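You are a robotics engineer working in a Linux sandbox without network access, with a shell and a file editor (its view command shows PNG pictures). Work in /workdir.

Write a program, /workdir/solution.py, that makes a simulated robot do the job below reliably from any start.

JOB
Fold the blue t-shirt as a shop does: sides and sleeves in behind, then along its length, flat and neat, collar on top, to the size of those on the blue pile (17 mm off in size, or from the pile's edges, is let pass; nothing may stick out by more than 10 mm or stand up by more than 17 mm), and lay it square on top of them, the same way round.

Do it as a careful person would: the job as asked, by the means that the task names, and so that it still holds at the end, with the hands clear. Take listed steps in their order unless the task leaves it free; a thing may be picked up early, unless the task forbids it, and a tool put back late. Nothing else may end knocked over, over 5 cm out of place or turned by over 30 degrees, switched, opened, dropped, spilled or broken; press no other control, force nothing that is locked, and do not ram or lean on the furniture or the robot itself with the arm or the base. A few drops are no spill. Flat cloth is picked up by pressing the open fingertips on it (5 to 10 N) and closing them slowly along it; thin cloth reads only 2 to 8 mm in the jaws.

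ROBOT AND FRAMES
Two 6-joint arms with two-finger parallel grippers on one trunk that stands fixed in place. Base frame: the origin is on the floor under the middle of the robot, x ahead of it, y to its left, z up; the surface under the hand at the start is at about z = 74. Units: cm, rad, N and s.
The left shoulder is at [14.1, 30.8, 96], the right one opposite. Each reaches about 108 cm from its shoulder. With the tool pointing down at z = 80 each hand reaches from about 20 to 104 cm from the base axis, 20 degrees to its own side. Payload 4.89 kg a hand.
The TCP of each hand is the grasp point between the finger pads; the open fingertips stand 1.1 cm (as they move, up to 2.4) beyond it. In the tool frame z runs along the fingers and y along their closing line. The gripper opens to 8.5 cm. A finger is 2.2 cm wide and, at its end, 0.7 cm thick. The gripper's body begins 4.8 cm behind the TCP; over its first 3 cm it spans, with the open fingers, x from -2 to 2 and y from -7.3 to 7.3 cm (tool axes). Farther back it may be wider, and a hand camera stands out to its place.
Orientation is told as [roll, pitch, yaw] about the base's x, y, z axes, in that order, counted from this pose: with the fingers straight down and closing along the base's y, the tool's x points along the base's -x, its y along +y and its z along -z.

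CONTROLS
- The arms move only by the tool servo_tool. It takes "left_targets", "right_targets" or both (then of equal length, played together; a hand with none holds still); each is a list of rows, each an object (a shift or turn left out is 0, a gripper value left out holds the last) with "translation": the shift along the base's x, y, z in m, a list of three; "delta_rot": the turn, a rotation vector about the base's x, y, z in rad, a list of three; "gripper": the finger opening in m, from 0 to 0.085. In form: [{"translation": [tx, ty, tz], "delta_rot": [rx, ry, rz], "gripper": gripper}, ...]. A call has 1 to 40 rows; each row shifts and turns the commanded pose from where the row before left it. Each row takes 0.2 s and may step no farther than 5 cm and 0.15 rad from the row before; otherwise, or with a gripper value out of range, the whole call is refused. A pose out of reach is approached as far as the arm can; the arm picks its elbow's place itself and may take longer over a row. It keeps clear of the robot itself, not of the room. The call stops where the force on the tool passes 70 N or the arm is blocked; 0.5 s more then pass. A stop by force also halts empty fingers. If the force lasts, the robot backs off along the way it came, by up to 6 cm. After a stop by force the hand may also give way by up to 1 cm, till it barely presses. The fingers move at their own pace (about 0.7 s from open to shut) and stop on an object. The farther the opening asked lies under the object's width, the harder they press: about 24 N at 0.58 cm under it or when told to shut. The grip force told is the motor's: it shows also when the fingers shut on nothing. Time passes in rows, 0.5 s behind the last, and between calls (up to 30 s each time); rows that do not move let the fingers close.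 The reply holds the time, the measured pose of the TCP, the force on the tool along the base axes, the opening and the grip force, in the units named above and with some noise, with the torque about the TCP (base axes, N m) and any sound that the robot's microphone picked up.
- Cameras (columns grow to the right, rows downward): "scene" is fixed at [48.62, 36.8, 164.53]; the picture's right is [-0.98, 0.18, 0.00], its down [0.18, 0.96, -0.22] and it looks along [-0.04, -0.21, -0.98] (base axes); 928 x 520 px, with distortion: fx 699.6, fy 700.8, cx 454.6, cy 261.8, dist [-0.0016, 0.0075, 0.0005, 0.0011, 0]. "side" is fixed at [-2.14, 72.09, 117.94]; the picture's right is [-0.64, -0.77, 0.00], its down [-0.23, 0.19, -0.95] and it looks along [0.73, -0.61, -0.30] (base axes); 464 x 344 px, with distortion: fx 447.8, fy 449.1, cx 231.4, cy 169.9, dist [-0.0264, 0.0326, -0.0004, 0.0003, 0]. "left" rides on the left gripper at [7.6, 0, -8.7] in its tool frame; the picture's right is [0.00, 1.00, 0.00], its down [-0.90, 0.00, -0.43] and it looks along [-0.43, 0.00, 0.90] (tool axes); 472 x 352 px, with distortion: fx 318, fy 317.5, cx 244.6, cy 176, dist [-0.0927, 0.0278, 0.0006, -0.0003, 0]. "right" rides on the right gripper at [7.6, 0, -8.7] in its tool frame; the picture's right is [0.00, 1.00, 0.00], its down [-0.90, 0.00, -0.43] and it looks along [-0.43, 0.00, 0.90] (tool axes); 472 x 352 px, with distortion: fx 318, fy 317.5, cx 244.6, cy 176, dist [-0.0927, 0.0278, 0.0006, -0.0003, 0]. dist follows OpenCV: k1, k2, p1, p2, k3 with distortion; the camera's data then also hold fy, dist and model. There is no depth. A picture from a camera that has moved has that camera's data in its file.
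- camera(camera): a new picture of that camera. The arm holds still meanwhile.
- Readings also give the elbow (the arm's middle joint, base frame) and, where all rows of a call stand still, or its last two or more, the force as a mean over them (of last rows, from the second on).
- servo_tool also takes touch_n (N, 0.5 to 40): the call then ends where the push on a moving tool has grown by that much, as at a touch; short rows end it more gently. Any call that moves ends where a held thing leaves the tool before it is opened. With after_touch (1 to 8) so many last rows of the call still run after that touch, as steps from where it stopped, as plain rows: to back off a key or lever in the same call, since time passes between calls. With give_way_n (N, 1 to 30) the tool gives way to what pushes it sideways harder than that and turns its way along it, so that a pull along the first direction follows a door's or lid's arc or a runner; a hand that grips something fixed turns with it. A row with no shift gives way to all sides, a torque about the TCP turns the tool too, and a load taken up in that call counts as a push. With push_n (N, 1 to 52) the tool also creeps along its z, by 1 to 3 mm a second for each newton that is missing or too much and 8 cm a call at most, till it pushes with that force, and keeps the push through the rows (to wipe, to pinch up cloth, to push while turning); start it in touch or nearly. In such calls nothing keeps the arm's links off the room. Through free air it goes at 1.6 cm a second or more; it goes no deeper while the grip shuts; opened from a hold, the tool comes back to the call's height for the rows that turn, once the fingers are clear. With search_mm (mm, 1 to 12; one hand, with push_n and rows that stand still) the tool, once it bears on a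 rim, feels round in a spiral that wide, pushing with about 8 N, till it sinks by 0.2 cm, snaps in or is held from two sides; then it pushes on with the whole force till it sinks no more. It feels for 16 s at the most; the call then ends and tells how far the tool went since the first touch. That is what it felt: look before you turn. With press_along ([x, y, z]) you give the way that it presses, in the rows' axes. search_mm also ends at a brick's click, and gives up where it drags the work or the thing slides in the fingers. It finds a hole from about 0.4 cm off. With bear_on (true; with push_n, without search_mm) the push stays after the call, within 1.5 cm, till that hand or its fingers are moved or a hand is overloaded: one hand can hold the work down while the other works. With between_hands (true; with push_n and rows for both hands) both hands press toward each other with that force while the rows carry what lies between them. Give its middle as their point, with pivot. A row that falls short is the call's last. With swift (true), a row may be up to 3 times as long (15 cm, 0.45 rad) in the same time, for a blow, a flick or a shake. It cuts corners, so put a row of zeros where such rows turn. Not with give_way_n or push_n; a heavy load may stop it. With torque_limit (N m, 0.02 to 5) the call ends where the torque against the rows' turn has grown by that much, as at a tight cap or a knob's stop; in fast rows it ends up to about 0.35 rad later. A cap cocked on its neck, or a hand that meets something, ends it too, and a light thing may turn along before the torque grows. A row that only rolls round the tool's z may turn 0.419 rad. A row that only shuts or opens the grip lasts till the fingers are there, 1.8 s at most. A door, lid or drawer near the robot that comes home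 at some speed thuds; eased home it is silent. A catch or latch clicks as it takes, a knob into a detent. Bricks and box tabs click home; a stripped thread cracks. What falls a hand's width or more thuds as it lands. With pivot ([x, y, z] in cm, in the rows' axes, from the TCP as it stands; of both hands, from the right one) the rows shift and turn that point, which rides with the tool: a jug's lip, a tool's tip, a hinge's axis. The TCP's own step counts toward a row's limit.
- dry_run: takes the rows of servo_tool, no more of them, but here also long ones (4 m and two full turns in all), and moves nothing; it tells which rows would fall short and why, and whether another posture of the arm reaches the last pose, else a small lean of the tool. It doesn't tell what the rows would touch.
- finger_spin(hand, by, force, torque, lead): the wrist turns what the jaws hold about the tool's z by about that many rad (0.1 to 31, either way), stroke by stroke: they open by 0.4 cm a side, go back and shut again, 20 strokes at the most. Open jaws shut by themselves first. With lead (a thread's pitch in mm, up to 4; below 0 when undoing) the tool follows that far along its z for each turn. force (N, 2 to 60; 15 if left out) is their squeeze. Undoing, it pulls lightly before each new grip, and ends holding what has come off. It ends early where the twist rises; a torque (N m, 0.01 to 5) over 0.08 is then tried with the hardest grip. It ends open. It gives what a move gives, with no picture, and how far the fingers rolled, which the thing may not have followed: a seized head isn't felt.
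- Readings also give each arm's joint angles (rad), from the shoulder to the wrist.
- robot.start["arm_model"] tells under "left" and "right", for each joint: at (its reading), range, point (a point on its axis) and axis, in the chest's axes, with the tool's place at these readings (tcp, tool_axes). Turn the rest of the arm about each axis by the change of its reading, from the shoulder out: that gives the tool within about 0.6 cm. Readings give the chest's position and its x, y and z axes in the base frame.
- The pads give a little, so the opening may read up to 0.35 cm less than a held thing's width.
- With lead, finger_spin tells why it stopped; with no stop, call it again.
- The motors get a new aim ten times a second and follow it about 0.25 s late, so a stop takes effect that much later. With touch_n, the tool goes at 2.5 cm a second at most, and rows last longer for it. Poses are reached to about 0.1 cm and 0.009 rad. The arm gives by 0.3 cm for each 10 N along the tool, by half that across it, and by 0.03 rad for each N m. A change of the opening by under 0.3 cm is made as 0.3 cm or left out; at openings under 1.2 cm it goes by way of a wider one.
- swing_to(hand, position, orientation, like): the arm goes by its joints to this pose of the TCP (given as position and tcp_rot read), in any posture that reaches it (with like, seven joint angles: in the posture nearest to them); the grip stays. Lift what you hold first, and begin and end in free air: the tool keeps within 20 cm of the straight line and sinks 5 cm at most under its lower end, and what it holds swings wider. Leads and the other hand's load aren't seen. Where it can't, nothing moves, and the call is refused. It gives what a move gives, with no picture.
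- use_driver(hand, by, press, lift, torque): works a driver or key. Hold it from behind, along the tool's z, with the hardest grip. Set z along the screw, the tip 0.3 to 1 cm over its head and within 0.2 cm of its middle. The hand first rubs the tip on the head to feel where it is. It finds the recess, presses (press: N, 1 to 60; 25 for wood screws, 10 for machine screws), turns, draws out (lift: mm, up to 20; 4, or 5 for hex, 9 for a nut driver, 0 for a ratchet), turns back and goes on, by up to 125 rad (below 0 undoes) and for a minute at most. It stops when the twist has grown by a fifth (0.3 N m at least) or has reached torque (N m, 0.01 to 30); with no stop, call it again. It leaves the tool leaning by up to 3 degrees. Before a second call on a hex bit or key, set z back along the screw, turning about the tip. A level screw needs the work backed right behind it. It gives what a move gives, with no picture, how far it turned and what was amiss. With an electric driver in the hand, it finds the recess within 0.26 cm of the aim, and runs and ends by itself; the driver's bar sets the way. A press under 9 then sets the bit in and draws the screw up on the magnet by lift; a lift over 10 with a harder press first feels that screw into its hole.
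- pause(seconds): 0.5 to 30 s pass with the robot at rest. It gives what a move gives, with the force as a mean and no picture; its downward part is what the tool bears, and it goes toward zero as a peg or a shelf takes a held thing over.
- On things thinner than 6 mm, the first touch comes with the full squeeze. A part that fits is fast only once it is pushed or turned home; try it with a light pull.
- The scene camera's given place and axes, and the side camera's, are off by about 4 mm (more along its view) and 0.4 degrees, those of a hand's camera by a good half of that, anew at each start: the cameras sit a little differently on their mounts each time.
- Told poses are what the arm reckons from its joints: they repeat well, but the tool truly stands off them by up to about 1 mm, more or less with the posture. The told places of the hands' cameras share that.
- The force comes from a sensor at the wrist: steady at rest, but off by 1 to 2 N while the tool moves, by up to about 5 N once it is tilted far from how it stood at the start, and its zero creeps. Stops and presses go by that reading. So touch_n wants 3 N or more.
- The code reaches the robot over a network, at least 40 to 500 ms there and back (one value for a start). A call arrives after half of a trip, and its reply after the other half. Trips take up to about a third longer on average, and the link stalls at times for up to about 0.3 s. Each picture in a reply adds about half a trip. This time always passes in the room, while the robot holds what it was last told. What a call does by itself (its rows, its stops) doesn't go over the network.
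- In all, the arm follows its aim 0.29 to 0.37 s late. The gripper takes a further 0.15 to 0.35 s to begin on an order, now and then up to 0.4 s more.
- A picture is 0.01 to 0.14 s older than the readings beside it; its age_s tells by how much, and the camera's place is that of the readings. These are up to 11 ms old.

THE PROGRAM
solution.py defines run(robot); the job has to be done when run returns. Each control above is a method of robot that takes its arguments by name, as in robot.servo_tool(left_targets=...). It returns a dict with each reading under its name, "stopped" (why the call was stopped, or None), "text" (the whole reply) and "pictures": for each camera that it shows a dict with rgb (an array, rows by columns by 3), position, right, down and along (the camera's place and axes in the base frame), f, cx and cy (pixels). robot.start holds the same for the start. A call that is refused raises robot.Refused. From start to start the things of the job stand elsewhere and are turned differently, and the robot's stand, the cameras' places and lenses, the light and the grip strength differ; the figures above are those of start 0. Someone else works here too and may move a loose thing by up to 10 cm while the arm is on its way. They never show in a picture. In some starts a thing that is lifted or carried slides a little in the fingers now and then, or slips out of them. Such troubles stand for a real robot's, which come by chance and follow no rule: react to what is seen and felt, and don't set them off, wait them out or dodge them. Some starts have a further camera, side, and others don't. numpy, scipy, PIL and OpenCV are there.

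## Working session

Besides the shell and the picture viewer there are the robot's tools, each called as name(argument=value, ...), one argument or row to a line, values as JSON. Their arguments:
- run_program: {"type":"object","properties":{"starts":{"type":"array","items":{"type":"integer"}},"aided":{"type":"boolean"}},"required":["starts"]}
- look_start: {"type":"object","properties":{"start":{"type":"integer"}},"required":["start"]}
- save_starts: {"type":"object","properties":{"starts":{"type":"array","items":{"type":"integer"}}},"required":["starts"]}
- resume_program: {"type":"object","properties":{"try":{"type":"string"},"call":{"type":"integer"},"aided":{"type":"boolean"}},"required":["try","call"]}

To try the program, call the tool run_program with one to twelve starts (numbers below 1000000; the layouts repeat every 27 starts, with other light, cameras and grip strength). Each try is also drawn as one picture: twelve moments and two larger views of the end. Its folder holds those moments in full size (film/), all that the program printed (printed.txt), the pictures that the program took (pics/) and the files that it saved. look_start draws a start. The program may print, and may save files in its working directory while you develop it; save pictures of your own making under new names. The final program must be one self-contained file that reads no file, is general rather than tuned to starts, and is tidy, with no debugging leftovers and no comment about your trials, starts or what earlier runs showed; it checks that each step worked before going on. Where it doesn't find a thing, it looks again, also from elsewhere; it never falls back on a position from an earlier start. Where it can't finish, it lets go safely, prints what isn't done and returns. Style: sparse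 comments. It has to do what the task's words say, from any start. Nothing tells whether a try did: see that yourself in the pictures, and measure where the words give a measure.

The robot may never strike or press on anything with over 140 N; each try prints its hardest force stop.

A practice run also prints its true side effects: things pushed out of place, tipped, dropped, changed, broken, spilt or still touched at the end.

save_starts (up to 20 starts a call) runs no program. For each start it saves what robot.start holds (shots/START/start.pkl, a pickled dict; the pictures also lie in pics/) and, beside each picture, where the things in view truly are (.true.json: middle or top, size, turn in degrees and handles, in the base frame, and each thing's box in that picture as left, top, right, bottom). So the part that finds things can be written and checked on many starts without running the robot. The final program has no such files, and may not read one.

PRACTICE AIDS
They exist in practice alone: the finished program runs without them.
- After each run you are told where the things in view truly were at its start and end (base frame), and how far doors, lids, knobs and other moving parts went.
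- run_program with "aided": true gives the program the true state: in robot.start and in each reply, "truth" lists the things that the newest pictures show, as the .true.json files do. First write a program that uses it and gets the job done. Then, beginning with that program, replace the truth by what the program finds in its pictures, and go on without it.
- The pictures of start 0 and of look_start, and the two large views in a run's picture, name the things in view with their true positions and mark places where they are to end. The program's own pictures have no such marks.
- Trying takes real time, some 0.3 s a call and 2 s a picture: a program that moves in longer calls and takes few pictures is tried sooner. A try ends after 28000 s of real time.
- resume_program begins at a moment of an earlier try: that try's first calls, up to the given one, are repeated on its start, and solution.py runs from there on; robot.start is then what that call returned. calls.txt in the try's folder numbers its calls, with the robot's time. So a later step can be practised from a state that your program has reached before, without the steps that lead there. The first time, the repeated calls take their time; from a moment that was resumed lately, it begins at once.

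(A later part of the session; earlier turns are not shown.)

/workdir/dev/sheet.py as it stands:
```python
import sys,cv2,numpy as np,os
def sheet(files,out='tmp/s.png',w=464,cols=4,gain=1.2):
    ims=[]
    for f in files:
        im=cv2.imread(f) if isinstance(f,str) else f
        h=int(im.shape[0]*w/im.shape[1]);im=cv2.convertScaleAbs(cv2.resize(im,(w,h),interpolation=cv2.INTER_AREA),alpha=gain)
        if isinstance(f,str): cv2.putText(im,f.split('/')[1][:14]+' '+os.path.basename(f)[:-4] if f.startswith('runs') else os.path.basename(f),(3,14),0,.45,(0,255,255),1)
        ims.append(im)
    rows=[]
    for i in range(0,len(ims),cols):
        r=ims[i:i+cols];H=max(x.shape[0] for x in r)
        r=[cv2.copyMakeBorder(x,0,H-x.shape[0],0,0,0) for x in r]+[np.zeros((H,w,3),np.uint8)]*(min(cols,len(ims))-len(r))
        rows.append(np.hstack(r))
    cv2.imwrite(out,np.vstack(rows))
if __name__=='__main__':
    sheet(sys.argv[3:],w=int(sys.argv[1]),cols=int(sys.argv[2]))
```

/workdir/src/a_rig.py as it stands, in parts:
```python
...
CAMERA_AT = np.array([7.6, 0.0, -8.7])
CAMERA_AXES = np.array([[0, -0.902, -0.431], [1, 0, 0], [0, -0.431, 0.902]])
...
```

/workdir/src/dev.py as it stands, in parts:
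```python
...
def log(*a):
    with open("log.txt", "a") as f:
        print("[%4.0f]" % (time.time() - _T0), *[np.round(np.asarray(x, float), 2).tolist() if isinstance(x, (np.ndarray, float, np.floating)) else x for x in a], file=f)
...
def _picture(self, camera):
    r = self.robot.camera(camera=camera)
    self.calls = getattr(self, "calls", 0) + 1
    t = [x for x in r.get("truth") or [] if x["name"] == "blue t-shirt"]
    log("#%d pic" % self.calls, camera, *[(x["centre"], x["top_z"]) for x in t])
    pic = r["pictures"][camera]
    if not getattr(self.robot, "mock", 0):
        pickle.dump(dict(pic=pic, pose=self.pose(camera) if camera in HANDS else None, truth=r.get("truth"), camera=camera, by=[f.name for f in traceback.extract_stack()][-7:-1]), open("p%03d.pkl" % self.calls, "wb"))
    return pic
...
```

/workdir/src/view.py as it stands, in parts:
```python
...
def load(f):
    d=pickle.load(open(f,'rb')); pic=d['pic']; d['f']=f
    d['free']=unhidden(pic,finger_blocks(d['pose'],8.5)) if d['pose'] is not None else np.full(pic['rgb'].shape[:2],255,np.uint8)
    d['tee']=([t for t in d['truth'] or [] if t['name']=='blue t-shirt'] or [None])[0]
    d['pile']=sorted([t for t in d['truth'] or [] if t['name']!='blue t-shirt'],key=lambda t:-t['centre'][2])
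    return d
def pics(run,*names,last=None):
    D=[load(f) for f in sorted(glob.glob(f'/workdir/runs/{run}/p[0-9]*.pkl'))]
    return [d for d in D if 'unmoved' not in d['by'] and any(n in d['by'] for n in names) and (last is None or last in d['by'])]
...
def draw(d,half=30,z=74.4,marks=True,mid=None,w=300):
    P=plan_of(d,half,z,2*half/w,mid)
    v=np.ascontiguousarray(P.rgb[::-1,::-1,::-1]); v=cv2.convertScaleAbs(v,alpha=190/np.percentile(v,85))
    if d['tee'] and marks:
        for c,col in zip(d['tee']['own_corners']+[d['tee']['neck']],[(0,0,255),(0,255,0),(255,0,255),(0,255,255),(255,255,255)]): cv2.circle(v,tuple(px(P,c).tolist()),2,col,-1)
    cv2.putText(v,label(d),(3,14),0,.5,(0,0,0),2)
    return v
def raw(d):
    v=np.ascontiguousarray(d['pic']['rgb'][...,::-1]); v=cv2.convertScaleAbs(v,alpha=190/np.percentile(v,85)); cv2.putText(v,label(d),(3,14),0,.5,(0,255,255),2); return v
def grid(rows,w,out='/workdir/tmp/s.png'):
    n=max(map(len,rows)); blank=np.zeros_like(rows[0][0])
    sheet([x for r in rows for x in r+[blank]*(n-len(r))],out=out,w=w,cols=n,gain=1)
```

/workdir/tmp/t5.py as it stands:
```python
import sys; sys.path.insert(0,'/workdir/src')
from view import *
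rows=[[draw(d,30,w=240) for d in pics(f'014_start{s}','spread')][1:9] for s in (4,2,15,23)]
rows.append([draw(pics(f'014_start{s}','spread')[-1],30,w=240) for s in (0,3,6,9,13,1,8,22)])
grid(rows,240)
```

```bash
cd /workdir; sed -i 's/if not getattr(self.robot, "mock", 0):/if type(self.robot).__name__ != "Mock":/' src/dev.py; cat > tmp/rebuild.py <<'E'
import sys,glob,json,pickle,re,ast
exec(open('/workdir/src/a_rig.py').read())
for run in sorted(glob.glob('/workdir/runs/014_*')):
    L=open(run+'/log.txt').read().split('\n'); idx=[i for i,l in enumerate(L) if re.search(r'#\d+ pic',l)]
    F=[f for f in sorted(glob.glob(run+'/pics/*.json')) if '/000_' not in f and 'true' not in f]
    assert len(F)==len(idx),(run,len(F),len(idx))
    for i,f in zip(idx,F):
        pic={k:np.array(v) if isinstance(v,list) else v for k,v in json.load(open(f)).items()}; pic['rgb']=cv2.imread(f[:-4]+'png')[...,::-1].copy()
        R=np.column_stack([pic['right'],pic['down'],pic['along']])@CAMERA_AXES.T
        m=re.search(r'#(\d+) pic (\w+) ?(.*)',L[i]); truth=[]
        if m[3]: c,z=ast.literal_eval(m[3]); truth=[dict(name='blue t-shirt',centre=c,top_z=z,own_corners=[],neck=c)]
        nxt=L[i+1][7:].split(' ')[0]
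        by={'spread':['spread'],'changed':['unmoved'],'beyond':['fold_side'],'strip':['fold_side'],'package':['package'],'pile':['measure_pile']}.get(nxt,['other'])
        if nxt=='package' and 'on pile' in L[i+2]: by=['check']
        if any('on pile' in l for l in L[:i]): by=['side_view']
        pickle.dump(dict(pic=pic,pose=(pic['position']-R@CAMERA_AT,R),truth=truth,by=by),open(run+'/p%03d.pkl'%int(m[1]),'wb'))
E
python3 tmp/rebuild.py && python3 tmp/t5.py
```

```text
(no output)
```

View /workdir/tmp/s.png

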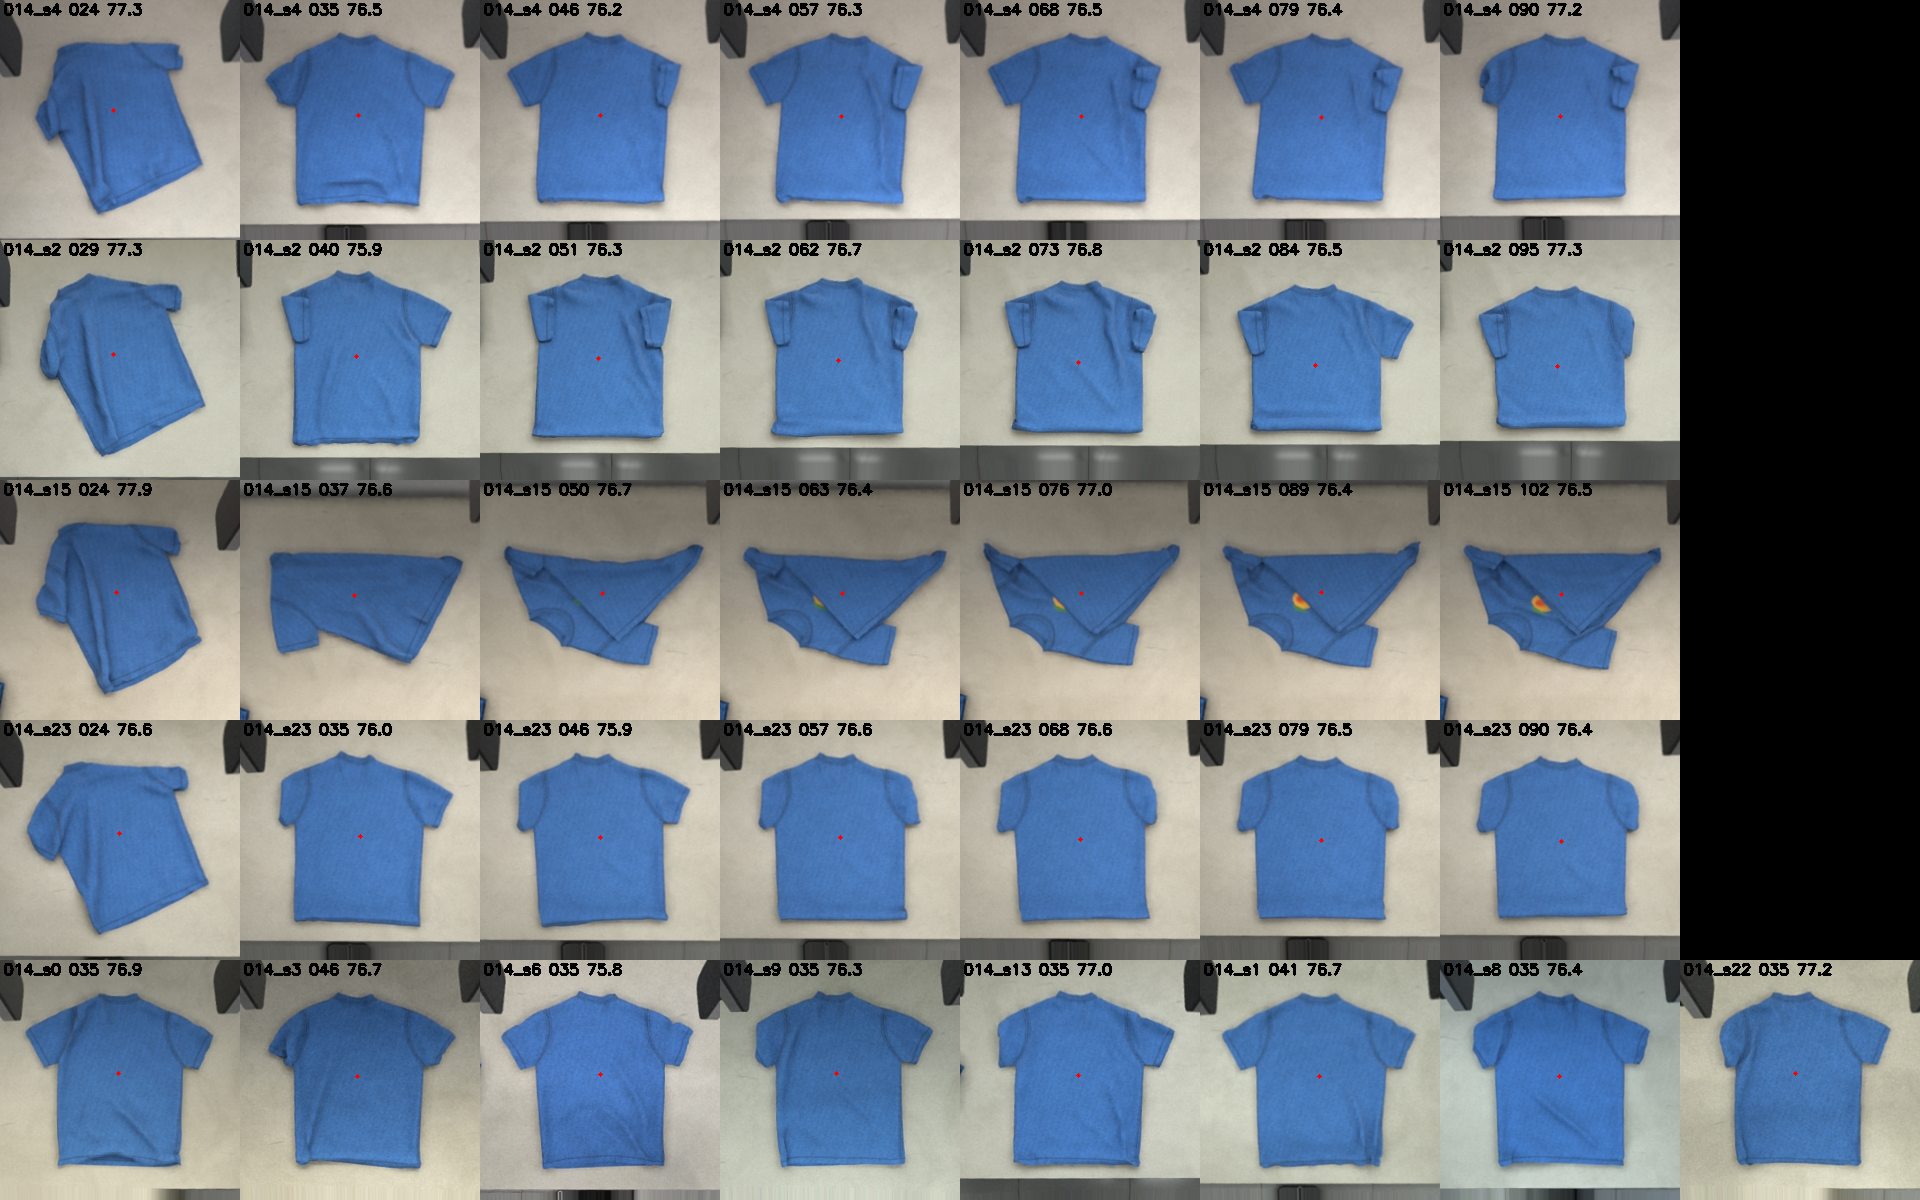

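```bash
cd /workdir; cat > tmp/t5.py <<'E'
import sys; sys.path.insert(0,'/workdir/src')
from view import *
rows=[]
for s in (0,3,6,9,13,1,8,22):
    r=f'014_start{s}'; P=pics(r,'package')
    rows.append([draw(pics(r,'fold_side')[-1],24,w=240,marks=False),draw(P[0],16,75.4,w=240,marks=False),draw(P[-1],16,75.4,w=240,marks=False),draw(pics(r,'check')[0],17,81.4,w=240,marks=False)])
grid([rows[i]+rows[i+1] for i in range(0,8,2)],240,'/workdir/tmp/s1.png')
R=[raw(d) for s in (0,3,6,9,13,1,8,22) for d in pics(f'014_start{s}','side_view')]
grid([R[:4],R[4:]],472,'/workdir/tmp/s2.png')
E
python3 tmp/t5.py
```

```text
(no output)
```

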